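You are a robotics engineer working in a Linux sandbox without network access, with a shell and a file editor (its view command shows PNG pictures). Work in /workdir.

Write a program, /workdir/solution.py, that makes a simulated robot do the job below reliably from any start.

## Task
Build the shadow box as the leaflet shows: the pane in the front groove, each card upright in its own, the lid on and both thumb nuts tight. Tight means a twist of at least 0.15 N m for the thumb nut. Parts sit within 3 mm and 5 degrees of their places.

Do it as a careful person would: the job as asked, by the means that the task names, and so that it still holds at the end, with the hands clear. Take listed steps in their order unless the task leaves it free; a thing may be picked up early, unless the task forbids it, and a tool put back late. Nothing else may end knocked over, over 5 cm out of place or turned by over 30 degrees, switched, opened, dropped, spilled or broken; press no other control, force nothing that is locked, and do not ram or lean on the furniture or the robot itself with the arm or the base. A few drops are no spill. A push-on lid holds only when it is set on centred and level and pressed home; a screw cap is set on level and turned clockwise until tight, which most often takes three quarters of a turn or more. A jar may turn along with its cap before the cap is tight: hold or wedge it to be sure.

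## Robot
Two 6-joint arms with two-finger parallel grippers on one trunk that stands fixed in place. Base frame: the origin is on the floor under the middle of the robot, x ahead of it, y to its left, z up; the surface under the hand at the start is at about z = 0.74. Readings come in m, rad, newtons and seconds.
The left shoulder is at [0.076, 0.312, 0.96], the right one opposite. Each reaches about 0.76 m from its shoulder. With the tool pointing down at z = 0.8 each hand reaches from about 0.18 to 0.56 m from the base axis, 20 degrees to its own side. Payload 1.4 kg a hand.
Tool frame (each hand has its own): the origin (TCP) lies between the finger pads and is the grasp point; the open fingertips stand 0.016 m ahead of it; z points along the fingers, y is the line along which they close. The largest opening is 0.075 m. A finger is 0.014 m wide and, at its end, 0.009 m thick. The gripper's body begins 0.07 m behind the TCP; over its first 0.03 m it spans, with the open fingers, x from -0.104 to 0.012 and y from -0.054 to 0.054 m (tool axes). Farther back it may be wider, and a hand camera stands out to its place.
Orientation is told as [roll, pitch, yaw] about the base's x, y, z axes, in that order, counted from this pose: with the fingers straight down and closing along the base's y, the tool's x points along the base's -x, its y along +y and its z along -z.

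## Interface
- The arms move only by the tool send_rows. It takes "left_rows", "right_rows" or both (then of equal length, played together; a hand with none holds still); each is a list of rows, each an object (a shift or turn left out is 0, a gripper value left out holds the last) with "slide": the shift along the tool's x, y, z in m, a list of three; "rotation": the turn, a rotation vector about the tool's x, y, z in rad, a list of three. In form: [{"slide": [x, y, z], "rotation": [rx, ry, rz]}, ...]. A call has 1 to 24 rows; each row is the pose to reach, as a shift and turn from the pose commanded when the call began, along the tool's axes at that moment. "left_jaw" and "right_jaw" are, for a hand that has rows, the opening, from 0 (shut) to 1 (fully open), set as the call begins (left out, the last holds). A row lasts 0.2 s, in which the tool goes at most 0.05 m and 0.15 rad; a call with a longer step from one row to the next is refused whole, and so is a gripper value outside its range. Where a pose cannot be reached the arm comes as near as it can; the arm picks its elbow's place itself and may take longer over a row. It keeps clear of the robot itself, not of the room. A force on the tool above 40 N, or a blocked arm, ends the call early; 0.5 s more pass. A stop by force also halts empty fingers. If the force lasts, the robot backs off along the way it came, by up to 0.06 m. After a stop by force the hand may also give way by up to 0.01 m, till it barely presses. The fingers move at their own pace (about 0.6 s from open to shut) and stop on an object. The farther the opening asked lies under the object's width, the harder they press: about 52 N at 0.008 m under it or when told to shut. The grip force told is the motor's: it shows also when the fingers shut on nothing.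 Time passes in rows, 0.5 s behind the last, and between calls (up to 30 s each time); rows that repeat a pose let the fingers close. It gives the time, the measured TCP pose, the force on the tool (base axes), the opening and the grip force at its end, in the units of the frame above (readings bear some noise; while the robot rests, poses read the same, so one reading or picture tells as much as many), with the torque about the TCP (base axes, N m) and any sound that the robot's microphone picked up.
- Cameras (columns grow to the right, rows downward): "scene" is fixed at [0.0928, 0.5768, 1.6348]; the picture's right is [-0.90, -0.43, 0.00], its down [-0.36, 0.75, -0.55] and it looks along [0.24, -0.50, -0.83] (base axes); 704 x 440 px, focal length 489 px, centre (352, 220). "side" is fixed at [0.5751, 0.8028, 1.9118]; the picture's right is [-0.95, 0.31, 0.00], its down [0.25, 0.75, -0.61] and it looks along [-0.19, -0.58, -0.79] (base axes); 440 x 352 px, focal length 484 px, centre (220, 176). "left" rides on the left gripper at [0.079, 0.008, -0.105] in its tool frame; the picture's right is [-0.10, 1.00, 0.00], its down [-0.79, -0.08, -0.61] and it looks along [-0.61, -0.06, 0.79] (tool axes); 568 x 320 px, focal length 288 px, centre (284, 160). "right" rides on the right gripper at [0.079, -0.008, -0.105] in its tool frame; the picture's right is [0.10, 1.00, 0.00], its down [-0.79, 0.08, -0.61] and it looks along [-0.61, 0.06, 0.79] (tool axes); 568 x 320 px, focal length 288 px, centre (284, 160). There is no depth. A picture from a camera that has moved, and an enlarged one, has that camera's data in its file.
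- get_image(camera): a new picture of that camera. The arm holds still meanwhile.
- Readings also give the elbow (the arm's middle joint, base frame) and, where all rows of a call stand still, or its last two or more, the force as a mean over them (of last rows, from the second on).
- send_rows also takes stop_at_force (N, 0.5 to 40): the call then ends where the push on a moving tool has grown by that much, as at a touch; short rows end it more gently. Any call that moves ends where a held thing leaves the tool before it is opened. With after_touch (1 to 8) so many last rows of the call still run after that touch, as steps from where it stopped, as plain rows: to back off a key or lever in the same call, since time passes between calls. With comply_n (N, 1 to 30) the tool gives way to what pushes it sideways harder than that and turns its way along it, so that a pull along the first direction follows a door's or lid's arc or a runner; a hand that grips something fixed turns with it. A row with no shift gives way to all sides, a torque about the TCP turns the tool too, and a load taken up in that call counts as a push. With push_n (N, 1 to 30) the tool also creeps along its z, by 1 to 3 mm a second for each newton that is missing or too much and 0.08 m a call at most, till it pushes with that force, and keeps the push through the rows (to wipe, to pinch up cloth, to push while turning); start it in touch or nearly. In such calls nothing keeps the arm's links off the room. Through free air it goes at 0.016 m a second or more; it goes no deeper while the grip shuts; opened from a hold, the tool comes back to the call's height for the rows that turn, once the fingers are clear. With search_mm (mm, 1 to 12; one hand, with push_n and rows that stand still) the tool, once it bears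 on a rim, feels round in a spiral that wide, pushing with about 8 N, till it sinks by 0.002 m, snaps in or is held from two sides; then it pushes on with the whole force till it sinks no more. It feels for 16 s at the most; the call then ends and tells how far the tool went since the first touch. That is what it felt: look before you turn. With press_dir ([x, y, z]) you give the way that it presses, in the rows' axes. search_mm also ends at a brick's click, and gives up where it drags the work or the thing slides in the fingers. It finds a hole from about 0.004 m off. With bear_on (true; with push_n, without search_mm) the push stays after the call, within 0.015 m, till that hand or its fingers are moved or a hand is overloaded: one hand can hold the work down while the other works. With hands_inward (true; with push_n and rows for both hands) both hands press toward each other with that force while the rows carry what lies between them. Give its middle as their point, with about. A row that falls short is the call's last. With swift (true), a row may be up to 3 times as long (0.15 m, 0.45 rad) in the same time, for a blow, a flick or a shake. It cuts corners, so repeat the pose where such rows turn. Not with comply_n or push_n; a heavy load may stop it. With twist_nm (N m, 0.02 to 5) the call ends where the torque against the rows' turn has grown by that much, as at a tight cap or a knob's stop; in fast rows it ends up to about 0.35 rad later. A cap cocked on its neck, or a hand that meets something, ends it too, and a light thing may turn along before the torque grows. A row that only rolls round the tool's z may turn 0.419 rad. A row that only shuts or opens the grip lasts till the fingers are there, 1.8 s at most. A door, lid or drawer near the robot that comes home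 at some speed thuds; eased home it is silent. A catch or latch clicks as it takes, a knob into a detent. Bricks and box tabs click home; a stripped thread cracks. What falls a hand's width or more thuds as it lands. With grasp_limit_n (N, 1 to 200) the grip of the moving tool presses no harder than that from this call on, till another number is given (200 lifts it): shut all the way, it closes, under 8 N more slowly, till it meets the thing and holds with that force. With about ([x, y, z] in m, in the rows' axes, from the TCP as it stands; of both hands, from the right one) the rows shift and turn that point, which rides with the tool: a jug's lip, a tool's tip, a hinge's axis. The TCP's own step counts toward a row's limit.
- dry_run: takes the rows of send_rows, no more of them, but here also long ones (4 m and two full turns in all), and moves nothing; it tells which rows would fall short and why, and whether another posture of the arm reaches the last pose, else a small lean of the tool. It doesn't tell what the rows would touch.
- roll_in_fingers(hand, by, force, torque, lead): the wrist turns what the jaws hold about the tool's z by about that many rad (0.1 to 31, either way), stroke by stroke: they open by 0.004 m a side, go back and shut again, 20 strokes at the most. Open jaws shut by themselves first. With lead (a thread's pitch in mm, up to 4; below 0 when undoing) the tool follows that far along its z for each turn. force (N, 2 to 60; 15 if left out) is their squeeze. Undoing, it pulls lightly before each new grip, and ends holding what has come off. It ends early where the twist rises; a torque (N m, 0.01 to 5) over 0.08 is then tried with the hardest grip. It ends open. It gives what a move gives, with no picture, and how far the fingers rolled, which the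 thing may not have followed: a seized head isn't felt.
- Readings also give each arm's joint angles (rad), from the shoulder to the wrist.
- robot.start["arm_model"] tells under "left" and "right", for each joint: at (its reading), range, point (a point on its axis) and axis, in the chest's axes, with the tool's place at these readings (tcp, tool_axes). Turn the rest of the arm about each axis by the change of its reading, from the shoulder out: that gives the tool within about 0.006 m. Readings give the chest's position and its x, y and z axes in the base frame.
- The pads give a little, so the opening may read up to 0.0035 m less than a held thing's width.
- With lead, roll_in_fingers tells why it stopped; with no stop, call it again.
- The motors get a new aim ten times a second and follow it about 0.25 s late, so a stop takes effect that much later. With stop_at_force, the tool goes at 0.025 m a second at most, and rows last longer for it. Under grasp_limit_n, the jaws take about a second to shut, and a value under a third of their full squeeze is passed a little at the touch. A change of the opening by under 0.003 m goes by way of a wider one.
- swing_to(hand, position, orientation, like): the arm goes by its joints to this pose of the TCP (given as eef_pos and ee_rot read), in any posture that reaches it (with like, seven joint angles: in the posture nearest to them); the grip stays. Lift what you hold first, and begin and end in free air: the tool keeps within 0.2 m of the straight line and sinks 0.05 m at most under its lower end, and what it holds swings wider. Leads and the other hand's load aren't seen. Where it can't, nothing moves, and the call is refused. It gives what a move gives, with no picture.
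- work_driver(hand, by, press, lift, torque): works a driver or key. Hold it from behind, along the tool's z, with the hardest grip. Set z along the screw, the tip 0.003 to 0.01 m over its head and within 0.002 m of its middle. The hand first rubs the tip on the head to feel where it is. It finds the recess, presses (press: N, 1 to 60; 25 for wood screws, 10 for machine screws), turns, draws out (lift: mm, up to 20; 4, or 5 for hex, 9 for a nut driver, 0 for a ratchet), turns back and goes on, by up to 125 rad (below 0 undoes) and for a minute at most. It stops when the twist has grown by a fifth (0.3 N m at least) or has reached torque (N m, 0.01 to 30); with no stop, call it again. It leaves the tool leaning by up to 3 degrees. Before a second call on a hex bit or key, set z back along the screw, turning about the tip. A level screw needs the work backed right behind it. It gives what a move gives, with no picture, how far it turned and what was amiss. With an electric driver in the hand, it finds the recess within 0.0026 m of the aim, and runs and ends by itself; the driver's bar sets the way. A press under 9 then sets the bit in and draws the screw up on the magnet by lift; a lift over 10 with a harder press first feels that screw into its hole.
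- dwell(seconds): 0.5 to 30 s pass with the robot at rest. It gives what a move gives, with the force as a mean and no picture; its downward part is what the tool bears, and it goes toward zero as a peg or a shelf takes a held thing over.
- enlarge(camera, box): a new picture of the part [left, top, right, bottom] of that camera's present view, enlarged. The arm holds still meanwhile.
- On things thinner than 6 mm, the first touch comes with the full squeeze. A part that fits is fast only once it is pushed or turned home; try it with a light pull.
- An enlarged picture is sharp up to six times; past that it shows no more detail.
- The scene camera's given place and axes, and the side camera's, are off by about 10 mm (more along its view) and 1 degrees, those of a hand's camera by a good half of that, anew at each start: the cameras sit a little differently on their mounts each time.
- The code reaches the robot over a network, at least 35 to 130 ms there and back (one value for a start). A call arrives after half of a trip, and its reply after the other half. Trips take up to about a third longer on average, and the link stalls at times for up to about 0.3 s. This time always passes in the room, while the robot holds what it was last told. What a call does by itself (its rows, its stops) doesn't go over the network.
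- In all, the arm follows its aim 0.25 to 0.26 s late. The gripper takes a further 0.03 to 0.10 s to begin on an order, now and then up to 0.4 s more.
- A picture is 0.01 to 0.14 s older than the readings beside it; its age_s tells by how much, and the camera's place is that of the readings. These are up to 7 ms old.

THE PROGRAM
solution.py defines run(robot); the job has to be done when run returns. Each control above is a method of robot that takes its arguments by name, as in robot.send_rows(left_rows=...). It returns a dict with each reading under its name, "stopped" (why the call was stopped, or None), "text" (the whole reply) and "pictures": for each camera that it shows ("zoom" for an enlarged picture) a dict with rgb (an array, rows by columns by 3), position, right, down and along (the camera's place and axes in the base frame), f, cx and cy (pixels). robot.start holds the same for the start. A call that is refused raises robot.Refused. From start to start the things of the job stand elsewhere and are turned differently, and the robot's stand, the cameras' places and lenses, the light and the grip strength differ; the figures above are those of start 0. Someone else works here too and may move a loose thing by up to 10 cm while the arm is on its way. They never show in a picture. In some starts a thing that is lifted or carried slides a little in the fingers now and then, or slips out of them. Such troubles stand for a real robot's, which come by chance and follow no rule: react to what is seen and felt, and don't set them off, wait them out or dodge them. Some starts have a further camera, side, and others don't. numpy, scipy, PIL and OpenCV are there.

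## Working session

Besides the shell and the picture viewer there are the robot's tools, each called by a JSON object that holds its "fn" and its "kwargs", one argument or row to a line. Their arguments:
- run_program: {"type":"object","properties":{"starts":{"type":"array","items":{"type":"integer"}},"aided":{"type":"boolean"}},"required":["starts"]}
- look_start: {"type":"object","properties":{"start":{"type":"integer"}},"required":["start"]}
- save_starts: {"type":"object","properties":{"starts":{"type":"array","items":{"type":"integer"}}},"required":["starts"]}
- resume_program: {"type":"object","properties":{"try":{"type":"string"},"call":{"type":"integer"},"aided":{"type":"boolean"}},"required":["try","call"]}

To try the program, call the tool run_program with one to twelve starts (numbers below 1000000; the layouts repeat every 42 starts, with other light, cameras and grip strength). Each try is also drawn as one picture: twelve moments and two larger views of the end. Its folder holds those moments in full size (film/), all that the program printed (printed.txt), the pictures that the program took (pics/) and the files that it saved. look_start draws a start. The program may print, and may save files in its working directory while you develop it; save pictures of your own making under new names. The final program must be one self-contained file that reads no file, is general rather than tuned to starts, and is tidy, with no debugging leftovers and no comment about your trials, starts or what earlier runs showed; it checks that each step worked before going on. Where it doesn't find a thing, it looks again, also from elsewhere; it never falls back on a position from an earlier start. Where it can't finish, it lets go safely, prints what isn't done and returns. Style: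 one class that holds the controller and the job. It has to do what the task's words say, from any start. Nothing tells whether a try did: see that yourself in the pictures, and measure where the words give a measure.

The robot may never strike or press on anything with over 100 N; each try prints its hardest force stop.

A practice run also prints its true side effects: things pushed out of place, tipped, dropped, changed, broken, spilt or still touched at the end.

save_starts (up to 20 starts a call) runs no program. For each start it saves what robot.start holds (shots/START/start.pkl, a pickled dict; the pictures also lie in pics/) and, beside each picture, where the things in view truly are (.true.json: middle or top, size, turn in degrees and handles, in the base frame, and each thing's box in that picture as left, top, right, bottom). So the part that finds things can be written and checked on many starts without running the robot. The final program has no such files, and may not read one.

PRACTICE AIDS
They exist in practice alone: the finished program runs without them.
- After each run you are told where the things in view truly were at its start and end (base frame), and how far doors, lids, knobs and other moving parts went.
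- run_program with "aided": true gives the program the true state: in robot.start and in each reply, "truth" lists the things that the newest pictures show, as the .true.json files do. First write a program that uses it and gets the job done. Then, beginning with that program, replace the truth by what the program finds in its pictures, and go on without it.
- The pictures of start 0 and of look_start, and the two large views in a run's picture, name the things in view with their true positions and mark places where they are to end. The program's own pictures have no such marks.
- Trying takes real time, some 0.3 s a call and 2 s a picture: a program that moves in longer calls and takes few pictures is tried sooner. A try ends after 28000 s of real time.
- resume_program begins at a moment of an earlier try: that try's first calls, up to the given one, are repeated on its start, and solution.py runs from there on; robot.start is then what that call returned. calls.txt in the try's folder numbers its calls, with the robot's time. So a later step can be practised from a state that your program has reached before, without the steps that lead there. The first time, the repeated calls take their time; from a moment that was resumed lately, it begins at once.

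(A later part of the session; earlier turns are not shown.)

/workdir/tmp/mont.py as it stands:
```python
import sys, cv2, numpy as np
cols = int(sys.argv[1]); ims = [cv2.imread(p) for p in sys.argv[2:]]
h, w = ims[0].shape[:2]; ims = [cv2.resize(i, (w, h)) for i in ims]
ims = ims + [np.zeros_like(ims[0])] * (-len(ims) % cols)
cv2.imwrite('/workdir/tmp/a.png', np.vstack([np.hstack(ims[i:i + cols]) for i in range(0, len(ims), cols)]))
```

```bash
cd /workdir && cat src/h_sight.py src/i_plan.py
```

```text
    # ------------------------------------------------------------ seeing

    def lens(self, hand):
        """The hand's camera in the tool's frame."""
        return make_lens(self.robot.start['pictures'][hand], self.mount[hand])

    def framed(self, hand, tools, marks):
        """For each pose of the open hand, the share of the marks that its camera shows past the fingers."""
        lens, points = self.lens(hand), apply(inverse(tools), marks).reshape(-1, 3)
        shown = in_frame(lens, project(lens, points))
        for shape, pose in [(ARM[2][1], SAME), *fingers(WIDEST)]:
            shown &= ~hidden_by(shape, pose, lens.pose[:3, 3], points)
        return shown.reshape(len(tools), -1).mean(1)

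    def look(self, hand, around=None):
        """A view from the hand's camera, enlarged to just show the points, if any are given."""
        lens, scale = self.lens(hand), 1.0
        pose, size = self.tool(hand) @ lens.pose, lens.size
        if around is not None:
            pixels = np.clip(project(lens, apply(inverse(self.tool(hand)), around)), 0, size)
            scale = max(((np.ptp(pixels, axis=0) + 24) / size).max(), 0.2)
        if scale > 0.85:
            reply = self.robot.get_image(camera=hand)
        else:
            corner = np.clip((pixels.min(0) + pixels.max(0) - size * scale) / 2, 0, size * (1 - scale))
            reply = self.robot.enlarge(camera=hand, box=np.r_[corner, corner + size * scale].tolist())
        view = make_view(*reply['pictures'].values(), pose, self.gains[hand])
        view.hand, view.motors, view.opening = hand, self.joints(hand) - self.offsets[hand], self.opening(hand)
        view.arms = [self.arm(hand)[2]] + self.arm(hand)[-2:] + self.arm(OTHER[hand])
        view.blockers = view.arms
        return view

    def corners(self, *names):
        return np.vstack([apply(self.pose(name), np.vstack(self.things[name].shape.solids)) for name in names])

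    def find(self, name, views, guesses, sigma=UPRIGHT, tries=3, parts=None):
        """The best fit of a thing and its riders to the views, begun at the likeliest of the guesses."""
        parts = parts or self.parts(name)
        parts = [part for part in parts if part[0].opaque] or parts
        for view in views:
            view.blockers = view.arms + [(TRUNK, SAME)] + self.placed(self.family(name))
        starts = likely_poses(views, parts, guesses, tries) if len(guesses) > tries and parts[0][0].opaque else guesses
        if not len(starts):
            return fit([], parts, guesses[0], sigma)
        pixel = np.median([np.linalg.norm(starts[0][:3, 3] - view.pose[:3, 3]) / view.f for view in views])
        first = np.clip((20 if sigma is ANY_WAY else 8) * MM / pixel, 6, 24)
        reaches = (*np.geomspace(first, 4, 3 + (first > 12)).round(), 3, 2)
        return best_of(fit(views, parts, start, sigma, reaches, level(start) if sigma is UPRIGHT else start)
                       for start in starts)

    def viewpoints(self, hand, target, also=(), wanted=0.04):
        """Free and reachable poses from which the hand's camera sees the point just past the fingers."""
        low, high = (0, 12 * DEG, 0.24, -90 * DEG, -22 * DEG), (360 * DEG, 68 * DEG, 0.54, 90 * DEG, 22 * DEG)
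        bearing, slant, distance, roll, pan = np.random.default_rng(0).uniform(low, high, (40000, 5)).T
        sight = turn(z=bearing + np.pi / 2) @ turn(x=np.pi - slant)
        cameras = shift(*target) @ sight @ shift(z=-distance) @ turn(z=roll) @ turn(x=-14 * DEG, y=pan)
        tools = cameras @ inverse(self.mount[hand])
        joints, room = self.reach(hand, tools)
        good = np.flatnonzero((room > 0.1) & (tools[:, 2, 2] < -0.4) & (joints[:, 1] > -1.0))
        free = self.space(hand, WIDEST, also=also)(joints[good])
        good = good[free >= min(wanted, np.sort(free)[-30:].min(initial=wanted).clip(0.02))][:1200]
        odd = np.square(pan / (22 * DEG)) + 3 * np.maximum(tools[:, 2, 2] + 0.7, 0) + np.maximum(abs(joints[:, 0] - 0.3) - 1, 0)
        return SimpleNamespace(tools=tools[good], joints=joints[good], sight=sight[good, :3, 2],
                               distance=distance[good], odd=odd[good])

    def look_from(self, hand, tool, around=None):
        self.travel(hand, tool, None if self.family(hand) else WIDEST)
        self.play(hand, [self.aim[hand]])
        return self.look(hand, around)

    def look_round(self, hand, target, count, farthest=0.46):
        """So many views of a point, from postures of the arm that differ as much as can be."""
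        self.park(OTHER[hand])
        options = self.viewpoints(hand, target)
        plain = np.argsort(options.odd + 10 * np.maximum(options.distance - farthest, 0))[:250]
        features = np.c_[options.joints * [1, 1, 1, 1, 1.5, 0.6], options.sight][plain]
        chosen = sorted(plain[spread_out(features, count + 1)[1:]], key=lambda k: options.joints[k, 5])
        return [self.look_from(hand, options.tools[index]) for index in chosen]

    def look_closely(self, name):
        """A view, if there is one to be had, of the thing's last place by the nearest free hand, past all else."""
        hand = min(self.free_hands(), key=lambda free: gap(self.tool(free), self.pose(name))[0])
        marks = apply(self.pose(name), sparse(self.things[name].shape.points, 12))
        options = self.viewpoints(hand, marks.mean(0))
        seen = in_sight((options.tools @ self.mount[hand])[:, :3, 3], marks, self.obstacles(self.family(name))[1:])
        costs = options.odd + 3 * options.distance + joint_way(options.joints, self.joints(hand)) - 3 * seen
        return [self.look_from(hand, tool) for tool in options.tools[np.argsort(costs)[:1]]]

    def overview(self, hand, place):
        x, y, lean, inward = place
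        return self.look_from(hand, standing(x, -y * SIDE[hand], inward * DEG * SIDE[hand], 1.0) @ DOWN @ turn(y=lean * DEG))

    def table_poses(self, step=8 * MM, turns=np.arange(0, 360, 10) * DEG):
        return standing(*grid(np.arange(0.14, 0.66, step), np.arange(-0.54, 0.38, step), turns).T)

    def poses_near(self, pose, radius, step, turns):
        x, y, yaw = grid(*[np.arange(-radius, radius + step / 2, step)] * 2, turns).T
        return shift(x, y) @ pose @ turn(z=yaw)

    # ------------------------------------------------------------ calibration and survey

    def calibrate_mount(self, hand, views):
        """Finds how the camera sits on the hand from where it shows the open fingers."""
        own = [SimpleNamespace(**{**vars(view), 'pose': self.mount[hand], 'blockers': [(ARM[2][1], SAME)]})
               for view in views if view.hand == hand]
        parts = fingers(own[0].opening)
        start = likely_poses(own, parts, shift(*grid(*[np.arange(-15, 16, 2) * MM] * 3).T), 1)[0]
        found = fit(own, parts, start, [10 * MM] * 3 + [0.15 * DEG] * 3, (14, 9, 6, 4, 4), SAME)
        if found.share < 0.3:
            raise Stuck(f'the {hand} camera does not show the fingers')
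        self.mount[hand] = inverse(found.pose) @ self.mount[hand]

    def aim_views(self, views):
        """Gives views the camera poses that follow from the calibration."""
        for view in views:
            joints = view.motors + self.offsets[view.hand]
            view.pose = link_poses(view.hand, joints)[2] @ self.mount[view.hand]
            view.arms = view.arms[3:]
            own = arm_parts(view.hand, joints, view.opening)
            view.arms = [own[2]] + own[-2:] + view.arms

    def calibrate_joints(self, views, radius):
        """Finds each joint's offset, and the box, such that all views agree on where the box stands."""
        box, corners = self.pose('box'), grid((-0.089, 0.089), (-0.056, 0.056), (0, BOX_TOP * MM))
        guesses = self.poses_near(box, radius, radius / 8, np.arange(-8, 9, 4) * DEG)
        fits = [(view, best_of([self.find('box', [view], guesses, ANY_WAY, 2), self.find('box', [view], [box], ANY_WAY)]))
                for view in views]
        seen = [(view, project(view, apply(found.pose, corners))) for view, found in fits
                if found.share > 0.42 and found.count > 60]
        prior = np.r_[np.tile([0.8, 0.6, 0.6, 1.6, 1.5, 2.5], 2) * DEG, np.tile([0.6 * MM] * 3 + [0.25 * DEG] * 3, 2)]

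        def unpack(x):
            offsets, mounts = (x[:24] * prior).reshape(2, 2, 6)
            return (dict(zip(SIDE, offsets)), {hand: self.mount[hand] @ step_pose(m) for hand, m in zip(SIDE, mounts)},
                    box @ standing(x[24] * MM, x[25] * MM, x[26] * DEG, 0))

        def misses(x):
            offsets, mounts, pose = unpack(x)
            errors = []
            for view, pixels in seen:
                camera = link_poses(view.hand, view.motors + offsets[view.hand])[2] @ mounts[view.hand]
                errors.append(project(SimpleNamespace(pose=camera, f=view.f, centre=view.centre),
                                      apply(pose, corners)) - pixels)
            return np.reshape(errors, (-1, 16))

        x, weights = np.zeros(27), np.ones(len(seen))
        for scale in (8, 4, 2, 1.5):
            x = least_squares(lambda y: np.r_[(misses(y) * weights[:, None]).ravel(), y[:24], y[24:] / 50], x).x
            errors = np.sqrt(np.mean(misses(x) ** 2, axis=1))
            weights = 1 / (1 + (errors / scale) ** 2)
        self.offsets, self.mount, box = unpack(x)
        self.put('box', box)
        self.aim_views(views)
        return [view for (view, _), error in zip(seen, errors) if error < 2]

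    def find_box(self, views):
        """A first idea of where the box stands, before the arms are calibrated."""
        parts = [(SHAPES['box'], SAME), (SHAPES['studs'], SAME)]
        best = (0, None)
        for guess in likely_poses(views, parts[:1], self.table_poses(12 * MM, np.arange(0, 360, 15) * DEG), 6):
            near = self.poses_near(guess, 0.04, 8 * MM, np.arange(-10, 11, 5) * DEG)
            fits = [self.find('box', [view], near, ANY_WAY, 1, parts) for view in views]
            found = max(fits, key=lambda f: f.count * f.share ** 2)
            if found.share > 0.45:
                best = max(best, (sum(f.count * f.share ** 2 for f in fits), found.pose), key=lambda pair: pair[0])
        if best[1] is not None:
            self.put('box', level(best[1]))
            self.put('studs', self.pose('box'), 'box')

    def calibrate(self):
        """Looks at the box from many postures of each arm. Gives the views."""
        views = [self.overview(hand, OVERVIEWS[0]) for hand in SIDE]
        for place in OVERVIEWS[1:]:
            views += [self.overview(hand, place) for hand in SIDE]
            for hand in SIDE:
                self.calibrate_mount(hand, views)
            self.aim_views(views)
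            self.find_box(views)
            if 'box' in self.things:
                break
        else:
            raise Stuck('the box was not found')
        for _ in range(3):
            for hand in SIDE:
                views += self.look_round(hand, apply(self.pose('box'), [0, 0, 0.07]), 5)
            self.calibrate_joints(views, 0.048)
            either_way = [self.find('box', views, [pose], BETWEEN_HANDS) for pose in self.pose('box') @ FACINGS]
            self.put('box', level(best_of(either_way).pose))
            agreeing = [view.hand for view in self.calibrate_joints(views, 0.008)]
            if min(agreeing.count(hand) for hand in SIDE) >= 4:
                return views
        raise Stuck('the arms could not be calibrated on the box')

    def mat_edge(self, views, strips):
        """The index of the last of these rows of points that lies on the mat."""
        mat, seen = np.zeros(len(strips)), np.full(len(strips), 3.0)
        for view in views:
            pixels = project(view, strips)
            sight = in_frame(view, pixels) * (1 - sample(covered(view, view.arms + self.placed()), pixels))
            mat += (likeness(MAT, sample(view.image, pixels)) * sight).sum(1)
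            seen += sight.sum(1)
        return np.argmax(np.cumsum(mat / seen - 0.25))

    def find_room(self, views):
        """Finds the table's near edge, the wall beyond the mat's right edge, and the leaflet."""
        xs, ys = np.arange(0.28, 0.05, -0.01), np.arange(-0.38, -0.8, -0.01)
        across = grid(xs, np.arange(-0.35, 0.25, 0.02), (TABLE,)).reshape(len(xs), -1, 3)
        lengthwise = grid(np.arange(0.25, 0.56, 0.02), ys, (TABLE,)).reshape(-1, len(ys), 3).swapaxes(0, 1)
        self.table_edge = xs[self.mat_edge(views, across)]
        self.unseen = [slab((-1, 2), (-2, min(ys[self.mat_edge(views, lengthwise)] - 0.01, -0.435)), (0, 2))]
        guesses = grid(np.arange(0.54, 0.8, 0.008), np.arange(-0.35, 0.3, 0.015), np.arange(-105, -74, 3) * DEG)
        for view in views:
            view.blockers = view.arms + self.placed()
        leaflet = likely_poses(views, [(SHAPES['leaflet'], SAME)], standing(*guesses.T), 1)
        if leaflet:
            self.put('leaflet', leaflet[0])
        else:
            self.unseen.append(slab((0.68, 2), (-2, 2), (0, 1.03)))

    def seek(self, name, views):
        """Seeks a thing on the table, clear of the others: round its last place if it had one, else everywhere."""
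        step, new = (4 if name in NUTS else 8) * MM, name not in self.things
        if new:
            shape, sheets = SHAPES[name.split()[-1]], HOLDERS.get(name, ())
            parts = [(shape, SAME)] + [(SHAPES[sheet], slot) for sheet, slot in zip(sheets, IN_SLOTS)]
            guesses = self.table_poses(step, np.arange(0, TURNS.get(name, 360), 9) * DEG)
        else:
            parts, turns = self.parts(name), np.arange(-63, 64, 9) * (name not in NUTS)
            guesses = self.poses_near(level(self.pose(name)), 0.136, step, np.unique(turns) * DEG)
        taken, middle = blocks_of(self.placed(self.family(name))), np.array([[0, 0, 0.003, 0.013]])
        found = self.find(name, views, guesses[clearance(moved_balls(guesses, middle), taken) > 0], parts=parts)
        alone = best_of(self.find(name, [view], [found.pose], BETWEEN_HANDS, parts=parts) for view in views)
        if not trusted(alone) or colour_score(views, parts, found.pose[None])[0] < 0.2:
            return False
        if new or gap(found.pose, self.pose(name))[0] > 0.025:
            self.homes[name] = level(found.pose)
        self.put(name, found.pose, shape=parts[0][0])
        for sheet, slot in zip(HOLDERS.get(name, ()) * new, IN_SLOTS):
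            self.put(sheet, found.pose @ slot, name)
        return True

    def refind(self, name, views):
        """The best fit of a thing that stands on the table, near where it is thought to be."""
        found = self.find(name, views, [self.pose(name)])
        if found.share < 0.45:
            near = self.poses_near(self.pose(name), 40 * MM, 4 * MM, np.arange(-9, 10, 3) * DEG * (name not in NUTS))
            return clearly_better(found, self.find(name, views, near, tries=2))
        return found

    def locate(self, name, views):
        """Corrects the pose of a thing that stands on the table. False if the views do not show it."""
        found = self.refind(name, views)
        if trusted(found):
            self.put(name, found.pose)
        return trusted(found) or self.seek(name, views)

    def hunt(self, name):
        """Looks for a thing that is not seen at its place: closely, then from one overview after another."""
        views, places = self.look_closely(name), list(OVERVIEWS)
        while not (views and self.seek(name, views)):
            if not places:
                raise Stuck(f'the {name} was not found again')
            place = places.pop(0)
            views += [self.overview(hand, place) for hand in self.free_hands()]

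    def survey(self):
        """Calibrates the arms and finds everything."""
        views, missing = self.calibrate(), [*HOLDERS, 'lid', *NUTS]
        fresh = views[:4]
        for place in (*OVERVIEWS[2:], None):
            missing = [name for name in missing if not self.seek(name, views if name in NUTS else fresh)]
            if not missing:
                return self.find_room(views)
            if place:
                views += [self.overview(hand, place) for hand in SIDE]
                fresh += views[-2:]
        raise Stuck('not found: ' + ', '.join(missing))

    # ------------------------------------------------------------ planning

    def ease(self, hand, poses, moves, grips):
        """For each pose of a thing and each grip, the least room that the arm has, and leaves the other, in these moves."""
        tools = [(poses @ move)[..., None, :, :] @ grips for move in moves]
        wrist = tools[-1][..., :2, :] @ inverse(WRIST_TO_TCP)[:, 3]
        apart = np.linalg.norm(wrist - shoulder(OTHER[hand])[:2, 3], axis=-1)
        return np.min([np.clip(2.5 * (apart - 0.27), 0.04, AMPLE), *(self.reach(hand, tool)[1] for tool in tools)], axis=0)

    def pick_merits(self, hand, name):
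        """How well each grip suits for taking the thing when its turn has come, the box aside."""
        kind, pose = KINDS[name], self.pose(name)
        tools, trunk = pose @ kind.grips, self.room[1:2]
        joints = joints_for(hand, tools)[0]
        balls, as_read = (arm_balls(hand, angles, kind.opening) for angles in (joints, joints - self.offsets[hand]))
        things = blocks_of(self.placed(['leaflet', *self.family('box'), *STEPS[:STEPS.index(name) + 1]]))
        merits = np.min([self.ease(hand, pose, LIFT, kind.grips), 20 * clearance(balls, things),
                         10 * clearance(balls, self.fixtures()[2:]) - 0.04, 8 * clearance(as_read, trunk) + 0.05,
                         12 * clearance(as_read[:, -len(finger_balls(0)):], trunk) - 0.1], axis=0)
        eyes = (shift(z=HOVER) @ tools @ self.mount[hand])[:, :3, 3]
        return merits + 0.05 * in_sight(eyes, pose[None, :3, 3], blocks_of([(TRUNK, SAME)]))

    def merits(self, hand, name, boxes, picks):
        """For each pose of the box, seat and grip: how well the hand can bring the thing to that seat."""
        kind, usable = KINDS[name], np.flatnonzero(picks > min(0.02, picks.max() - 0.1))
        balls = arm_balls(hand, joints_for(hand, self.pose(name) @ kind.grips[usable])[0], kind.opening)
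        balls = balls[:, (balls[..., 2] - balls[..., 3] < TABLE + STUD_TOP * MM + 0.02).any(0)]
        apart = np.array([clearance(balls, [(box, *BOX_BOUNDS)]) for box in boxes])
        taking = np.minimum(picks[usable], 20 * apart + 0.05)
        seats = boxes[:, None] @ kind.seats
        if name in NUTS:
            by_tilt = self.ease(hand, seats, kind.moves, kind.grips[:len(NUT_TILTS)])
            placing = np.minimum(by_tilt, by_tilt[..., :1])[..., usable % len(NUT_TILTS)]
        else:
            placing = self.ease(hand, seats, kind.moves, kind.grips[usable])
        merits = np.full((len(boxes), len(kind.seats), len(picks)), -1.0, np.float32)
        merits[..., usable] = np.minimum(placing, taking[:, None]) - self.awkward[hand, name][usable]
        return merits

    def options(self, name):
        """For each hand, seat and grip: how well the thing can be brought to its place as things stand."""
        return np.array([self.merits(hand, name, self.pose('box')[None], self.pick_merits(hand, name))[0] for hand in SIDE])

    def prospects(self, name):
        """The options for the seats that are open to a thing, and those seats. A nut leaves the other a stud that suits."""
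        table, seats = self.options(name), KINDS[name].seats
        if name not in NUTS:
            return table, seats
        ends = seats[:, 0, 3] > 0
        if name == NUTS[0]:
            second = self.options(NUTS[1])
            end = max((False, True), key=lambda e: min(table[:, ends == e].max(), second[:, ends != e].max() + 0.02))
        else:
            end = self.things[NUTS[0]].offset[0, 3] < 0
        return table[:, ends == end], seats[ends == end]

    def choose(self, name):
        """The best hand and grip for a thing, and the seats open to it."""
        table, seats = self.prospects(name)
        if table.max() < -0.25:
            raise Stuck(f'the {name} or its place is out of reach')
        hand, _, grip = np.unravel_index(table.argmax(), table.shape)
        return list(SIDE)[hand], KINDS[name].grips[grip], seats

    def box_merits(self, boxes):
        """How well all that is still to be done can be done with the box at these poses."""
        tasks = {}
        for name in STEPS[len(self.done):]:
            picks = {hand: self.pick_merits(hand, name) for hand in SIDE}
            short = max(EASY + 0.05 - max(map(np.max, picks.values())), 0)
            best = np.max([self.merits(hand, name, boxes, picks[hand] + short).max(2) for hand in SIDE], axis=0)
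            tasks[name] = best.reshape(len(boxes), 2, -1).max(2)
        nuts = [tasks.pop(name) for name in NUTS if name in tasks]
        merits = [task.max(1) for task in tasks.values()] + [np.minimum(nuts[0], nuts[-1][:, ::-1]).max(1)]
        return 0.8 * np.min(merits, axis=0) + 0.2 * np.mean(merits, axis=0)

    def holder_merits(self, name, poses):
        """How well the farthest sheet can be lifted from the holder at these poses."""
        sheet = [sheet for sheet in HOLDERS[name] if self.things[sheet].on == name][-1]
        kind, places = KINDS[sheet], poses @ self.things[sheet].offset
        return np.max([(self.ease(hand, places, LIFT, kind.grips) - kind.awkward).max(1) for hand in SIDE], axis=0) + 0.05

    def part_merits(self, name, poses):
        """How well the lid or a nut can be brought to its place from these poses on the table."""
        start, merits = self.pose(name), []
        for pose in poses:
            self.put(name, pose)
            merits.append(self.prospects(name)[0].max())
        self.put(name, start)
        return np.array(merits)

    def plan_shove(self, name, targets, merits_of):
        """The hand, grip and target with which sliding a thing over the table gains the most; None if it gains nothing."""
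        kind, start, blocks = KINDS[name], level(self.pose(name)), self.obstacles(self.family(name))[1:]
        points = np.vstack([apply(offset, shape.points) for shape, offset in self.parts(name)])
        outline = np.c_[points, np.zeros(len(points))][spread_out(points * [1, 1, 0.2], 150)]
        margin = min(12 * MM, clearance(moved_balls(start, outline), blocks) - 2 * MM)
        there = moved_balls(targets, outline)
        targets = targets[(clearance(there, blocks) > margin) & (there[..., 0].min(1) > self.table_edge - 0.01)]
        effort = np.linalg.norm(targets[:, :3, 3] - start[:3, 3], axis=1) + 0.06 * abs(wrap(yaw_of(targets) - yaw_of(start)))
        gains = (merits_of(targets) - merits_of(start[None]) - 0.15 * effort) * (effort > 0.015)
        for index in np.argsort(-gains)[:(gains > 0.01).sum()]:
            way = along(start, targets[index], np.linspace(0, 1, 12))
            if clearance(moved_balls(way, outline), blocks).min() < margin:
                continue
            options = []
            for hand in self.free_hands():
                merits = np.minimum(self.ease(hand, way, LIFT[:1], kind.grips).min(0),
                                    self.ease(hand, start, LIFT, kind.grips)) - self.awkward[hand, name]
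                for grip in np.argsort(-merits)[:min((merits > 0.03).sum(), 6)]:
                    joints = joints_for(hand, way @ kind.grips[grip])[0]
                    if abs(np.diff(joints, axis=0)).max() < 0.5 and clearance(arm_balls(hand, joints, kind.opening), blocks).min() > 0.01:
                        options.append((merits[grip], hand, grip))
            if options:
                _, hand, grip = max(options)
                return hand, kind.grips[grip], targets[index]
        return None

    def plan_box(self, name):
        if not self.done and self.box_merits(self.pose(name)[None])[0] < EASY:
            places = grid(np.arange(0.26, 0.47, 0.02), np.arange(-0.18, 0.11, 0.02), np.arange(0, 360, 15) * DEG)
            return self.plan_shove(name, standing(*places.T), self.box_merits)
        return None

    def plan_part(self, name):
        if name not in SHEETS and self.part_merits(name, [self.pose(name)])[0] < 0.02:
            targets = self.poses_near(level(self.pose(name)), 0.16, 0.04, np.unique(np.array([-0.7, 0, 0.7]) * (name == 'lid')))
            return self.plan_shove(name, targets, lambda poses: self.part_merits(name, poses))
        return None

    def plan_holder(self, name):
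        if self.family(name)[1:] and self.holder_merits(name, self.pose(name)[None])[0] < (0.03 if self.done else EASY):
            targets = self.poses_near(self.homes[name], 0.044, 5.5 * MM, np.linspace(-25, 25, 11) * DEG)
            targets = targets[np.linalg.norm(targets[:, :3, 3] - self.homes[name][:3, 3], axis=1) < 44.5 * MM]
            return self.plan_shove(name, targets, lambda poses: self.holder_merits(name, poses))
        return None
```

```bash
cd /workdir && grep -n "DROP\|RECOVERED\|STUCK" runs/045_start389/log.txt | cut -c1-220; awk '$1>=300' runs/045_start389/log.txt | cut -c1-200 | tail -32; grep -n -i "stopped\|force" runs/045_start383/log.txt | cut -c1-220 | head
```

```text
71: 90   166s DROP [{'name': 'backing card', 'centre': [0.514, 0.251, 0.809], 'size': [0.14, 0.003, 0.1], 'yaw': -84.0, 'tilt': 32, 'foot_top_z': [0.766, 0.853]}]
88:106   193s RECOVERED [{'name': 'backing card', 'centre': [0.539, 0.252, 0.796], 'size': [0.14, 0.003, 0.1], 'yaw': -84.0, 'tilt': 0, 'foot_top_z': [0.746, 0.846]}]
146:151   264s DROP [{'name': 'sky card', 'centre': [0.502, -0.164, 0.809], 'size': [0.14, 0.003, 0.1], 'yaw': -64.0, 'tilt': 32, 'foot_top_z': [0.766, 0.853]}]
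165:168   291s RECOVERED [{'name': 'sky card', 'centre': [0.526, -0.154, 0.796], 'size': [0.14, 0.003, 0.1], 'yaw': -64.0, 'tilt': 0, 'foot_top_z': [0.746, 0.846]}]
223:214   362s DROP [{'name': 'mountain card', 'centre': [0.491, 0.248, 0.796], 'size': [0.14, 0.003, 0.1], 'yaw': -84.0, 'tilt': 0, 'foot_top_z': [0.746, 0.846]}]
231:220   370s RECOVERED [{'name': 'mountain card', 'centre': [0.491, 0.248, 0.796], 'size': [0.14, 0.003, 0.1], 'yaw': -84.0, 'tilt': 0, 'foot_top_z': [0.746, 0.846]}]
286:262   432s DROP [{'name': 'hill card', 'centre': [0.482, -0.174, 0.796], 'size': [0.14, 0.003, 0.1], 'yaw': -64.0, 'tilt': 0, 'foot_top_z': [0.746, 0.846]}]
294:268   439s RECOVERED [{'name': 'hill card', 'centre': [0.482, -0.174, 0.796], 'size': [0.14, 0.003, 0.1], 'yaw': -64.0, 'tilt': 0, 'foot_top_z': [0.746, 0.846]}]
348:310   505s DROP [{'name': 'village card', 'centre': [0.425, 0.244, 0.812], 'size': [0.14, 0.003, 0.1], 'yaw': -84.0, 'tilt': 30, 'foot_top_z': [0.768, 0.856]}]
366:326   530s STUCK the village has fallen
300   493s     slide l [1.7 1.6 -1.3] left [0.2 1.2 -0.4][-0.2 0.1 0.2] F [-2.0 -0.2 1.3] w 27.9
301   495s   grasped True w 1.5
302   496s     slide l [0.0 0.0 21.5] left [-0.7 -0.8 -1.3][0.2 0.0 -0.1] F [0.0 0.2 -1.6] w 1.5
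303   497s     slide l [-0.8 -0.0 1.4] left [-0.5 -1.1 -1.1][0.3 0.0 -0.2] F [-1.4 -0.2 -1.6] w 1.5
304   498s     slide l [-1.2 -0.0 1.2] left [0.3 -0.9 -1.6][0.2 0.0 -0.3] F [-0.3 0.5 -1.6] w 1.5
305   499s     slide l [-1.0 1.0 1.2] left [1.3 -1.5 0.5][-0.0 0.0 -0.1] F [2.6 -0.5 -0.5] w 1.5
306   500s     slide l [-1.5 0.7 -1.1] left [0.4 -0.9 0.5][-0.0 -0.0 0.0] F [0.5 -0.2 0.2] w 1.5
307   502s     slide l [20.8 2.4 -2.2] left [-1.0 1.6 1.6][0.2 -0.2 -0.1] F [-1.1 0.0 0.6] w 1.5
309   505s     slide l [0.0 0.0 60.0] left [-1.4 -0.3 -1.7][-0.1 -0.1 0.1] F [-0.6 -0.6 -1.1] w 15.4
310   505s DROP [{'name': 'village card', 'centre': [0.425, 0.244, 0.812], 'size': [0.14, 0.003, 0.1], 'yaw': -84.0, 'tilt': 30, 'foot_top_z': [0.768, 0.856]}]
310   505s ==  dropped real 571s cpu 134s
312   507s     slide l [0.0 0.0 20.0] left [-0.1 0.4 -0.1][-0.0 0.0 0.0] F [-1.5 -0.9 -0.3] w 15.4
313   511s     travel l [0.437 0.302 0.904] left [0.9 0.6 -1.6] room 0.13 free 49 w 74.7
315   512s   find village holder [315] share 0.47 n 308 [2.3 -2.5 0.9][-1.3 1.8 -0.3] 0.1s
315   512s   find village [315] share 0.11 n 37 [8.5 1.8 -0.8][-2.4 -0.1 -0.9] 0.2s
315   512s   find village [315] share 0.00 n 0 [8.0 0.0 21.0][32.0 -0.0 0.0] 0.2s
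315   512s   find village [315] share 0.63 n 219 [-4.0 2.9 19.2][-29.6 0.3 -0.7] 0.2s
316   514s     travel l [0.451 0.257 0.895] left [0.1 -1.4 -0.1] room 0.46 free 31 w 13.8
317   516s     slide l [0.1 -1.4 -35.1] left [-0.0 -0.4 2.2][-0.0 -0.2 -0.5] F [-0.1 -0.3 0.3] w 13.8
318   517s     slide l [-0.3 -1.2 -1.9] left [0.2 -0.1 1.0][-0.0 -0.2 -0.5] F [0.8 0.9 0.5] w 13.8
320   521s     slide l [0.3 -0.2 1.6] left [-0.0 -0.1 -1.1][-0.1 0.1 0.0] F [-0.5 0.4 0.2] w 13.8
323   525s     slide l [0.0 0.0 60.0] left [0.3 -1.2 -0.5][0.3 0.1 -0.2] F [0.9 0.4 -1.4] w 15.4
324   529s     travel l [0.388 0.260 0.910] left [0.0 1.2 -1.4] room 0.44 free 50 w 75.3
326   530s   find village holder [326] share 0.61 n 543 [-0.5 1.2 -0.6][1.2 -1.7 -0.1] 0.2s
326   530s   find village [326] share 0.13 n 35 [0.8 -1.7 -0.2][1.5 -0.0 1.1] 0.3s
326   530s   find village [326] share 0.13 n 45 [24.7 -1.4 20.8][32.1 -0.0 1.9] 0.2s
326   530s   find village [326] share 0.00 n 0 [-17.1 0.0 21.0][-32.0 0.0 0.0] 0.2s
326   530s STUCK the village has fallen
326   530s end real 596s cpu 140s
293:252   400s   ! send_rows | stopped in row 1 (right hand): the force on the tool changed by as much as was asked; the commanded pose now lies on the row's line, as far along as the tool got
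299:254   402s   ! send_rows | stops so far: 1, the hardest at 40 N stopped in row 1 (right hand): the force on the tool passed its limit at 40 N (the readings are from after the stop); the commanded pose is now the meas
300:255   403s   ! send_rows | stops so far: 2, the hardest at 40 N stopped in row 1 (right hand): the force on the tool passed its limit at 40 N (the readings are from after the stop); the commanded pose is now the meas
374:307   471s   ! send_rows | stops so far: 3, the hardest at 40 N stopped in row 3 (right hand): the force on the tool passed its limit at 40 N (the readings are from after the stop); the commanded pose is now the meas
```

```bash
cd /workdir && cat tmp/debug.py; cat tmp/key.sh; cat tmp/judge.py
```

```text
# ================= development harness =================
import pickle, time, traceback, os
np.set_printoptions(precision=4, suppress=True, linewidth=170)
TRUE = {'box': 'box frame', 'pane': 'front pane', 'lid': 'frame lid', 'leaflet': 'shadow box leaflet', 'holder': 'card holder', 'nut': 'thumb nut'}
def fmt(a, k=1, d=1): return '[' + ' '.join(f'{x * k:.{d}f}' for x in np.ravel(a)) + ']'
def fstep(a, b):
    s = step_between(a, b); return fmt(s[:3], 1e3) + fmt(s[3:], 1 / DEG)
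class Tap:
    def __init__(s, robot):
        s.r, s.start, s.Refused, s.n, s.truth, s.t, s.calls = robot, robot.start, robot.Refused, 0, [], 0, []
    def __getattr__(s, name):
        def call(**kw):
            try: r = getattr(s.r, name)(**kw)
            except s.Refused as e: log('REFUSED', e); raise
            s.n += 1; s.t = r.get('t', s.t)
            if r.get('pictures'): s.truth = r.get('truth', [])
            s.calls.append((s.n, name, {k: (len(v) if k.endswith('rows') else v) for k, v in kw.items()}, {k: v for k, v in r.items() if k != 'pictures'}))
            if r.get('stopped') or name not in ('send_rows', 'get_image', 'enlarge') or any(w in r['text'] for w in ('out of reach', 'sound', 'heard')) or 'search_mm' in kw:
                log('  !', name, '|', ' '.join(l for l in r['text'].split('\n') if not l.startswith(('left_', 'right_', 't:', 'chest', 'truth')) and 'joints allow' not in l)[:330])
            return r
        return call
LOG = []
def log(*a):
    LOG.append(f'{TAP.n:3d} {TAP.t:5.0f}s ' + ' '.join(str(x) for x in a))
class Debug(ShadowBoxBuilder):
    shots = 0
    def true_of(self, name):
        key = TRUE.get(name.split()[-1], name + ' card'); shape = self.things[name].shape
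        mid = apply(self.pose(name), (shape.low + shape.high) / 2)
        c = [t for t in TAP.truth if t['name'] == key]
        if not c: return ''
        t = min(c, key=lambda t: np.linalg.norm(mid - t['centre']))
        return f"err {fmt(mid - t['centre'] + ([0, 0, .0095] if name == 'box' else np.zeros(3)), 1e3)} {wrap(yaw_of(self.pose(name)) / DEG - t['yaw'], 180):.1f} tilt {t.get('tilt')}"
    def look(self, hand, around=None):
        v = super().look(hand, around); v.n = TAP.n
        return v
    def find(self, name, views, guesses, *a, **kw):
        t = time.process_time(); f = super().find(name, views, guesses, *a, **kw)
        if len(views) <= 2 and not self.unseen[2:3] or len(views) > 2:
            log('  find', name, [v.n for v in views] if len(views) < 4 else len(views), f'share {f.share:.2f} n {f.count:.0f}', fstep(self.pose(name), f.pose) if name in self.things or name in SIDE else '', f'{time.process_time() - t:.1f}s')
            parts = kw.get('parts') or self.parts(name)
            for v in views if len(views) <= 2 else (): self.draw(v, [(s, f.pose @ o) for s, o in parts], name)
        return f
    def draw(self, v, items, tag):
        im = cv2.resize(np.clip(v.image, 0, 255).astype(np.uint8)[:, :, ::-1], None, fx=1.5, fy=1.5, interpolation=cv2.INTER_CUBIC)
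        for shape, pose in items:
            e = visible_edges(v, shape, pose, v.blockers + items, False, 900)
            for p, o in zip(e.pixels, e.border): cv2.circle(im, tuple(int(round(x * 16)) for x in ((p + .5) * 1.5 - .5)), 12, (0, 255, 0) if o else (255, 0, 255), -1, cv2.LINE_AA, 4)
        cv2.imwrite(f'f{v.n:03d}_{tag.replace(" ", "")}.jpg', im)
    def calibrate_joints(self, views, radius):
        r = super().calibrate_joints(views, radius); log('cal', len(r), 'of', len(views), *[fmt(self.offsets[h], 1 / DEG) for h in SIDE]); return r
    def slide(self, hand, goal, *a, **kw):
        t0 = self.tool(hand); r = super().slide(hand, goal, *a, **kw)
        if VERBOSE: log('    slide', hand[0], fmt(goal[:3, 3] - t0[:3, 3], 1e3), 'left', fstep(self.tool(hand), goal), 'F', fmt(self.now[hand + '_ft_force']), f'w {self.opening(hand) * 1e3:.1f}')
        return r
    def travel(self, hand, goal, *a, **kw):
        r = super().travel(hand, goal, *a, **kw)
        if len(self.unseen) < 3: log('    travel' if r else 'TRAVEL FAILED', hand[0], fmt(goal[:3, 3], 1, 3), 'left', fmt(goal[:3, 3] - self.tool(hand)[:3, 3], 1e3), f'room {self.reach(hand, goal)[1]:.2f} free {self.space(hand)(self.joints(hand)) * 1e3:.0f} w {self.opening(hand) * 1e3:.1f}')
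        return r
    def grasp(self, hand, name, grip):
        log('GRASP', name, hand, fmt(grip[:3, 3], 1e3, 0), f'tilt {np.degrees(np.arcsin(grip[2, 0])):.0f}'); r = super().grasp(hand, name, grip); log('  grasped', r, f'w {self.opening(hand) * 1e3:.1f}'); return r
    def shove(self, name, plan):
        log('SHOVE', name, fstep(level(self.pose(name)), plan[2])); super().shove(name, plan); log('  shoved, off', fstep(plan[2], self.pose(name)), self.true_of(name))
    def align(self, hand, name):
        self.save('a'); LOG.pop()
        r = super().align(hand, name); k = KINDS[name]
        seat = min(k.seats, key=lambda s: sum(gap(self.pose('box') @ s, self.pose(name)) * np.array([1, .05])))
        tb = [t for t in TAP.truth if t['name'] == 'box frame']; tn = [t for t in TAP.truth if t['name'] == TRUE.get(name.split()[-1], name + ' card')]; tr = ''
        if tb and tn:
            tn = min(tn, key=lambda t: np.linalg.norm(t['centre'] - self.pose(name)[:3, 3])); B = standing(*tb[0]['centre'][:2], tb[0]['yaw'] * DEG) @ seat
            sh = self.things[name].shape; mid = (sh.low + sh.high) / 2
            tr = 'mid believed ' + fmt(apply(inverse(self.pose('box') @ seat) @ self.pose(name), mid) - mid, 1e3) + ' true ' + fmt(apply(inverse(B), tn['centre']) - mid, 1e3) + f" tilt {tn['tilt']}"
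        log('  ALIGN', r, fstep(self.pose('box') @ seat, self.pose(name)), tr); return r
    def inspect(self, hand, name, seat, heights):
        self.save('i'); LOG.pop(); STATES[TAP.n]['args'] = hand, name, seat, heights
        r = super().inspect(hand, name, seat, heights); log('  INSPECT', name, r and fmt([r.aside, r.low, r.high], 1e3), self.truth_in_box(name, seat)); return r
    def truth_in_box(self, name, seat):
        tb = [t for t in TAP.truth if t['name'] == 'box frame']; tn = [t for t in TAP.truth if t['name'] == TRUE.get(name.split()[-1], name + ' card')]
        if not (tb and tn): return ''
        tn = min(tn, key=lambda t: np.linalg.norm(t['centre'] - self.pose(name)[:3, 3])); B = standing(*tb[0]['centre'][:2], tb[0]['yaw'] * DEG) @ seat
        sh = self.things[name].shape; mid = (sh.low + sh.high) / 2
        return 'true ' + fmt(apply(inverse(B), tn['centre']) - mid, 1e3) + f" yaw {tn['yaw']} tilt {tn['tilt']} box {tb[0]['centre'][:2]} {tb[0]['yaw']}"
    def roll(self, hand, seat, end, *a, **kw):
        r = super().roll(hand, seat, end, *a, **kw)
        if kw: log(f'  roll {r[0]:.2f} {r[1]} w {self.opening(hand) * 1e3:.1f} F', fmt(self.now[hand + '_ft_force']), 'T', fmt(self.now[hand + '_wrist_torque'], 1, 2))
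        return r
    def tighten(self, hand, seat, start):
        name = STEPS[len(self.done)]; t = self.truth_in_box(name, seat); t0 = self.tool(hand); r = super().tighten(hand, seat, start); log('  TIGHTEN', r, fstep(t0, self.tool(hand)), t); return r
    def regrip(self, hand, name, seat, angle):
        super().regrip(hand, name, seat, angle); log('  regrip', fstep(self.round_stud(seat, angle), self.tool(hand)), f'w {self.opening(hand) * 1e3:.1f}', self.truth_in_box(name, seat)); self.save('g'); LOG.pop()
    def hunt(self, name): log('HUNT', name); super().hunt(name)
    def seek(self, name, views):
        r = super().seek(name, views); log('  SEEK', name, r); return r
    def fetch(self, name): self.save('before ' + name); return super().fetch(name)
    def play(self, hand, *a, **kw):
        held = self.family(hand)
        try: return super().play(hand, *a, **kw)
        except Slipped:
            log('SLIPPED', held); self.save('slipped'); TAP.get_image(camera='scene'); log([t for t in TAP.truth if held[0].split()[-1] in t['name']]); raise
    def save(self, tag):
        d = {k: v for k, v in vars(self).items() if k not in ('robot', 'things', 'now', 'replay', 'room')}
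        d['things'] = {n: ([k for k, s in ALL.items() if s is t.shape][0], t.on, t.offset) for n, t in self.things.items()}
        STATES[TAP.n] = pickle.loads(pickle.dumps(d)); log('== ', tag, f'real {time.time() - T0:.0f}s cpu {time.process_time():.0f}s')
    def restore(self, d):
        d = dict(d); d.pop('room', None); self.things = {n: SimpleNamespace(shape=ALL[k], on=on, offset=o) for n, (k, on, o) in d.pop('things').items()}; vars(self).update(d)
    def survey(self):
        if self.things: return
        super().survey(); TAP.get_image(camera='scene')
        for n in self.things:
            if self.things[n].on is None: log(n, fmt(self.pose(n)[:3, 3], 1, 3), f'{yaw_of(self.pose(n)) / DEG:.0f}', self.true_of(n), self.family(n)[1:])
        log('wall', self.unseen[0][2][1]); self.save('survey')
ALL = {**SHAPES, **{'seated ' + k: s for k, s in SEATED.items()}}
STATES = {}; VERBOSE = True; RESUME = None
def run(robot):
    global TAP, T0
    TAP = Tap(robot); T0 = time.time()
    if RESUME:
        folder, call = RESUME; TAP.start = pickle.load(open(f'/workdir/runs/{folder}/start.pkl', 'rb'))
        states, calls = pickle.load(open(f'/workdir/runs/{folder}/dump.pkl', 'rb'))[:2]
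        TAP.calls = [c for c in calls if c[0] <= call]; TAP.n = call; STATES.update({k: v for k, v in states.items() if k <= call})
    pickle.dump(dict(TAP.start), open('start.pkl', 'wb'))
    try:
        b = Debug(TAP)
        if RESUME: b.restore(states[max(k for k in states if k <= call)]); b.now = [c[3] for c in TAP.calls if 'left_joint angles' in c[3]][-1]
        main(b)
    except Exception:
        log(traceback.format_exc()); print(traceback.format_exc()[-600:])
    log(f'end real {time.time() - T0:.0f}s cpu {time.process_time():.0f}s')
    open('log.txt', 'w').write('\n'.join(LOG) + '\n'); pickle.dump((STATES, TAP.calls), open('dump.pkl', 'wb'))
#!/bin/bash
# key.sh run start : key lines
grep -v "  find \|    slide \|    travel \|ALIGN True\|grasped True\|SEEK .* True" /workdir/runs/$1_start$2/log.txt | cut -c1-${3:-170}
"""judge.py RUN... : end state from the newest truth of each thing (aided runs)"""
import sys, glob, pickle, numpy as np, re
from types import SimpleNamespace
ORDER = ['backing card', 'sky card', 'mountain card', 'hill card', 'village card', 'fir card', 'snow card', 'front pane']
for run in sys.argv[1:]:
    for d in sorted(glob.glob(f'runs/{run}_start*')):
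        try: calls = pickle.load(open(d + '/dump.pkl', 'rb'))[1]
        except Exception as e: print(d, 'no dump'); continue
        best = None
        for c in calls:
            t = {x['name']: x for x in c[3].get('truth', [])}
            if 'box frame' in t and 'backing card' in t and abs(t['backing card']['centre'][2] - .808) < .003: best = t
        if not best: print(d, 'no backing'); continue
        b = best['box frame']; y = np.radians(b['yaw']); ey = np.array([-np.sin(y), np.cos(y)])
        print(d[5:], [round(1e3 * float((np.array(best[n]['centre'][:2]) - b['centre'][:2]) @ ey)) for n in ORDER if n in best], open(d + '/printed.txt').read().strip()[:100])
```

```bash
cd /workdir && sed -n 280,312p runs/045_start383/log.txt | cut -c1-230; sed -n 366,380p runs/045_start383/log.txt | cut -c1-230; cat runs/045_start383/printed.txt | head
```

```text
245   387s   find mountain [245, 244] share 0.24 n 99 [0.5 -0.8 9.2][-1.1 0.1 0.4] 0.1s
245   387s   INSPECT mountain [0.8 -0.1 0.4] true [-0.5 0.0 0.0] yaw -148.0 tilt 0 box [0.379, -0.106] -148.0
245   387s GRASP hill right [-28 0 102] tilt -10
246   393s     travel r [0.551 -0.316 0.905] left [-2.4 -0.7 -1.1] room 0.13 free 42 w 28.0
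247   393s   find pane holder [247] share 0.09 n 98 [5.0 -2.9 -0.6][-0.2 -0.1 1.2] 0.3s
247   393s   find pane holder [247] share 0.29 n 341 [11.5 16.9 3.7][0.3 -0.7 -0.6] 0.6s
247   393s   find pane holder [247] share 0.31 n 357 [11.1 17.4 4.7][0.6 -0.7 -0.6] 0.9s
247   393s   find pane holder [247] share 0.64 n 720 [6.5 18.8 12.9][2.5 -1.5 0.0] 0.2s
247   393s   SEEK pane holder True
248   397s     slide r [16.5 -4.4 -27.4] left [2.1 -3.7 1.1][1.5 0.7 -0.1] F [-4.2 0.4 -1.1] w 28.0
249   398s     slide r [-4.1 0.5 -1.7] left [8.5 -16.9 -3.3][4.0 2.0 -0.8] F [-4.5 -0.5 -2.2] w 28.0
250   398s     slide r [-19.0 2.8 -0.1] left [8.9 -21.9 -7.0][4.9 2.3 -0.9] F [-14.5 0.7 -4.0] w 28.0
251   399s     slide r [-24.4 2.1 2.6] left [10.0 -22.4 -2.2][5.2 2.5 -0.9] F [-5.5 -0.9 -1.2] w 28.0
252   400s   ! send_rows | stopped in row 1 (right hand): the force on the tool changed by as much as was asked; the commanded pose now lies on the row's line, as far along as the tool got
252   400s     slide r [-24.4 2.1 -26.4] left [16.3 -28.0 17.6][5.8 2.8 -1.1] F [-4.3 -0.3 0.2] w 28.0
253   401s     slide r [0.0 0.0 0.0] left [-0.5 0.3 -7.3][-0.4 -0.2 -0.0] F [-20.9 -0.3 -7.3] w 28.0
253   401s   grasped False w 28.0
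253   401s ==  before hill real 479s cpu 140s
253   401s GRASP hill right [-30 0 101] tilt -20
254   402s   ! send_rows | stops so far: 1, the hardest at 40 N stopped in row 1 (right hand): the force on the tool passed its limit at 40 N (the readings are from after the stop); the commanded pose is now the measured one
255   403s   ! send_rows | stops so far: 2, the hardest at 40 N stopped in row 1 (right hand): the force on the tool passed its limit at 40 N (the readings are from after the stop); the commanded pose is now the measured one
255   403s     slide r [0.0 0.0 2.5] left [-3.0 1.0 -11.2][-0.6 -0.4 0.1] F [5.0 -0.1 0.3] w 28.0
256   405s     travel r [0.569 -0.317 0.909] left [-2.7 -1.5 -2.7] room 0.13 free 42 w 28.0
257   405s   find pane holder [257] share 0.08 n 64 [1.3 -8.0 -7.6][-0.9 0.5 -9.7] 0.3s
257   405s   find pane holder [257] share 0.68 n 447 [-13.5 -24.1 -8.7][-2.8 0.8 0.4] 0.5s
257   405s   grasped False w 28.0
257   405s GRASP hill right [-5 0 101] tilt -20
258   406s     travel r [0.556 -0.335 0.898] left [11.0 0.0 -3.2] room 0.18 free 41 w 28.0
259   406s   find pane holder [259] share 0.67 n 474 [-0.7 1.5 -0.2][0.6 -0.1 0.2] 0.2s
260   409s     slide r [11.1 1.1 -34.2] left [-4.0 12.1 -0.3][-2.5 -0.9 0.7] F [5.1 0.7 0.0] w 28.0
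261   410s     slide r [12.7 0.7 0.7] left [-0.9 7.3 2.5][-1.5 -0.5 0.3] F [-3.5 -1.1 0.3] w 28.0
262   410s     slide r [7.4 0.9 -2.5] left [-1.7 4.4 -0.1][-1.2 -0.4 0.3] F [2.3 -0.2 0.0] w 28.0
263   411s     slide r [4.7 0.0 0.5] left [-1.0 2.3 -0.5][-0.7 -0.1 0.1] F [-4.6 -0.3 -0.5] w 28.0
299   461s     slide r [1.8 0.4 1.4] left [-0.2 -0.1 0.4][0.1 0.0 -0.1] F [4.6 4.5 0.3] w 28.3
300   463s   grasped True w 1.6
301   464s     slide r [0.0 0.0 21.5] left [2.6 1.8 1.5][-0.2 0.4 0.1] F [-4.8 -4.4 -0.4] w 1.6
302   465s     slide r [-2.3 -0.3 -2.7] left [1.1 0.2 0.7][-0.0 0.1 0.0] F [2.1 0.5 1.3] w 1.6
303   466s     slide r [-0.5 -0.4 -1.2] left [1.1 0.2 0.7][-0.0 0.1 0.0] F [1.3 0.0 1.0] w 1.6
304   466s     slide r [-0.5 -0.4 -1.2] left [0.2 -1.1 -0.4][0.0 0.1 0.1] F [4.3 4.0 3.4] w 1.6
305   467s     slide r [0.8 -0.9 0.2] left [0.0 0.1 -0.4][-0.0 0.2 0.0] F [-2.7 -2.7 1.1] w 1.6
306   469s     slide r [18.1 -10.7 -2.4] left [36.5 4.4 8.6][-1.3 10.0 3.7] F [-4.8 -7.8 19.2] w 1.6
307   471s   ! send_rows | stops so far: 3, the hardest at 40 N stopped in row 3 (right hand): the force on the tool passed its limit at 40 N (the readings are from after the stop); the commanded pose is now the measured one
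308   472s     slide r [0.0 0.0 0.0] left [-7.4 -0.8 -6.2][0.1 -1.3 -0.2] F [0.2 0.7 1.9] w 15.6
309   472s DROP [{'name': 'village card', 'centre': [0.502, 0.107, 0.796], 'size': [0.14, 0.003, 0.1], 'yaw': -118.0, 'tilt': 2, 'foot_top_z': [0.746, 0.846]}]
309   472s ==  dropped real 564s cpu 157s
311   474s     slide r [-2.8 -2.3 22.5] left [-6.2 1.1 -6.5][0.2 -1.2 -0.5] F [-0.7 0.8 -0.6] w 15.6
312   479s     travel r [0.505 0.019 0.912] left [-1.3 -1.0 -1.1] room 0.17 free 45 w 74.9
314   480s   find village holder [314] share 0.70 n 381 [-1.5 -0.2 -4.4][-2.5 -0.2 0.3] 0.2s
```

```bash
cd /workdir && ls runs/045_start383/f24[67]* runs/045_start383/f25[79]*; python tmp/mont.py 2 runs/045_start383/f247_paneholder.jpg runs/045_start383/f257_paneholder.jpg runs/045_start383/f259_paneholder.jpg; grep -n "pane holder\|leaflet\|wall" runs/045_start383/log.txt | cut -c1-200 | head -30
```

```text
runs/045_start383/f247_paneholder.jpg
runs/045_start383/f257_paneholder.jpg
runs/045_start383/f259_paneholder.jpg
7: 44    60s   find pane holder 4 share 0.31 n 700  6.5s
8: 44    60s   SEEK pane holder True
17: 45    60s pane holder [0.531 -0.349 0.741] -70 err [-39.1 -439.2 1.0] 26.3 tilt 0 ['pane', 'fir', 'hill', 'sky']
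21: 45    60s leaflet [0.700 -0.245 0.740] -87  []
22: 45    60s wall -0.5600000000000002
145:144   254s   find pane holder [144] share 0.75 n 357 [2.6 5.8 -0.3][-0.1 -0.7 -0.0] 0.2s
161:162   278s   find pane holder [162] share 0.61 n 695 [0.6 -0.8 -0.9][-0.3 0.2 -0.4] 0.4s
169:165   281s   find pane holder [165] share 0.16 n 73 [-8.7 4.7 1.3][-0.1 0.2 -0.8] 0.3s
170:165   281s   find pane holder [165] share 0.26 n 134 [3.8 26.9 -1.3][1.7 -0.1 -4.6] 0.8s
171:165   281s   find pane holder [165] share 0.21 n 135 [23.4 22.9 1.2][0.1 -0.0 -7.0] 1.0s
172:165   281s   find pane holder [165] share 0.21 n 135 [23.1 23.3 1.8][0.3 -0.4 -7.0] 0.3s
173:165   281s   SEEK pane holder False
174:165   281s HUNT pane holder
176:168   290s   find pane holder [168] share 0.55 n 675 [-0.0 1.9 1.9][0.3 0.3 0.3] 1.4s
177:168   290s   find pane holder [168] share 0.55 n 675 [-0.1 1.9 1.9][0.3 0.3 0.3] 0.3s
178:168   290s   SEEK pane holder True
284:247   393s   find pane holder [247] share 0.09 n 98 [5.0 -2.9 -0.6][-0.2 -0.1 1.2] 0.3s
285:247   393s   find pane holder [247] share 0.29 n 341 [11.5 16.9 3.7][0.3 -0.7 -0.6] 0.6s
286:247   393s   find pane holder [247] share 0.31 n 357 [11.1 17.4 4.7][0.6 -0.7 -0.6] 0.9s
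287:247   393s   find pane holder [247] share 0.64 n 720 [6.5 18.8 12.9][2.5 -1.5 0.0] 0.2s
288:247   393s   SEEK pane holder True
303:257   405s   find pane holder [257] share 0.08 n 64 [1.3 -8.0 -7.6][-0.9 0.5 -9.7] 0.3s
304:257   405s   find pane holder [257] share 0.68 n 447 [-13.5 -24.1 -8.7][-2.8 0.8 0.4] 0.5s
308:259   406s   find pane holder [259] share 0.67 n 474 [-0.7 1.5 -0.2][0.6 -0.1 0.2] 0.2s
432:349   524s   find pane holder [349] share 0.64 n 382 [2.4 0.8 2.5][1.5 -0.3 -0.2] 0.1s
449:368   547s   find pane holder [368] share 0.68 n 365 [1.5 -0.1 0.2][-0.1 0.5 -0.3] 0.1s
457:371   550s   find pane holder [371] share 0.64 n 376 [-0.7 0.6 0.0][-0.1 -0.5 0.3] 0.1s
```

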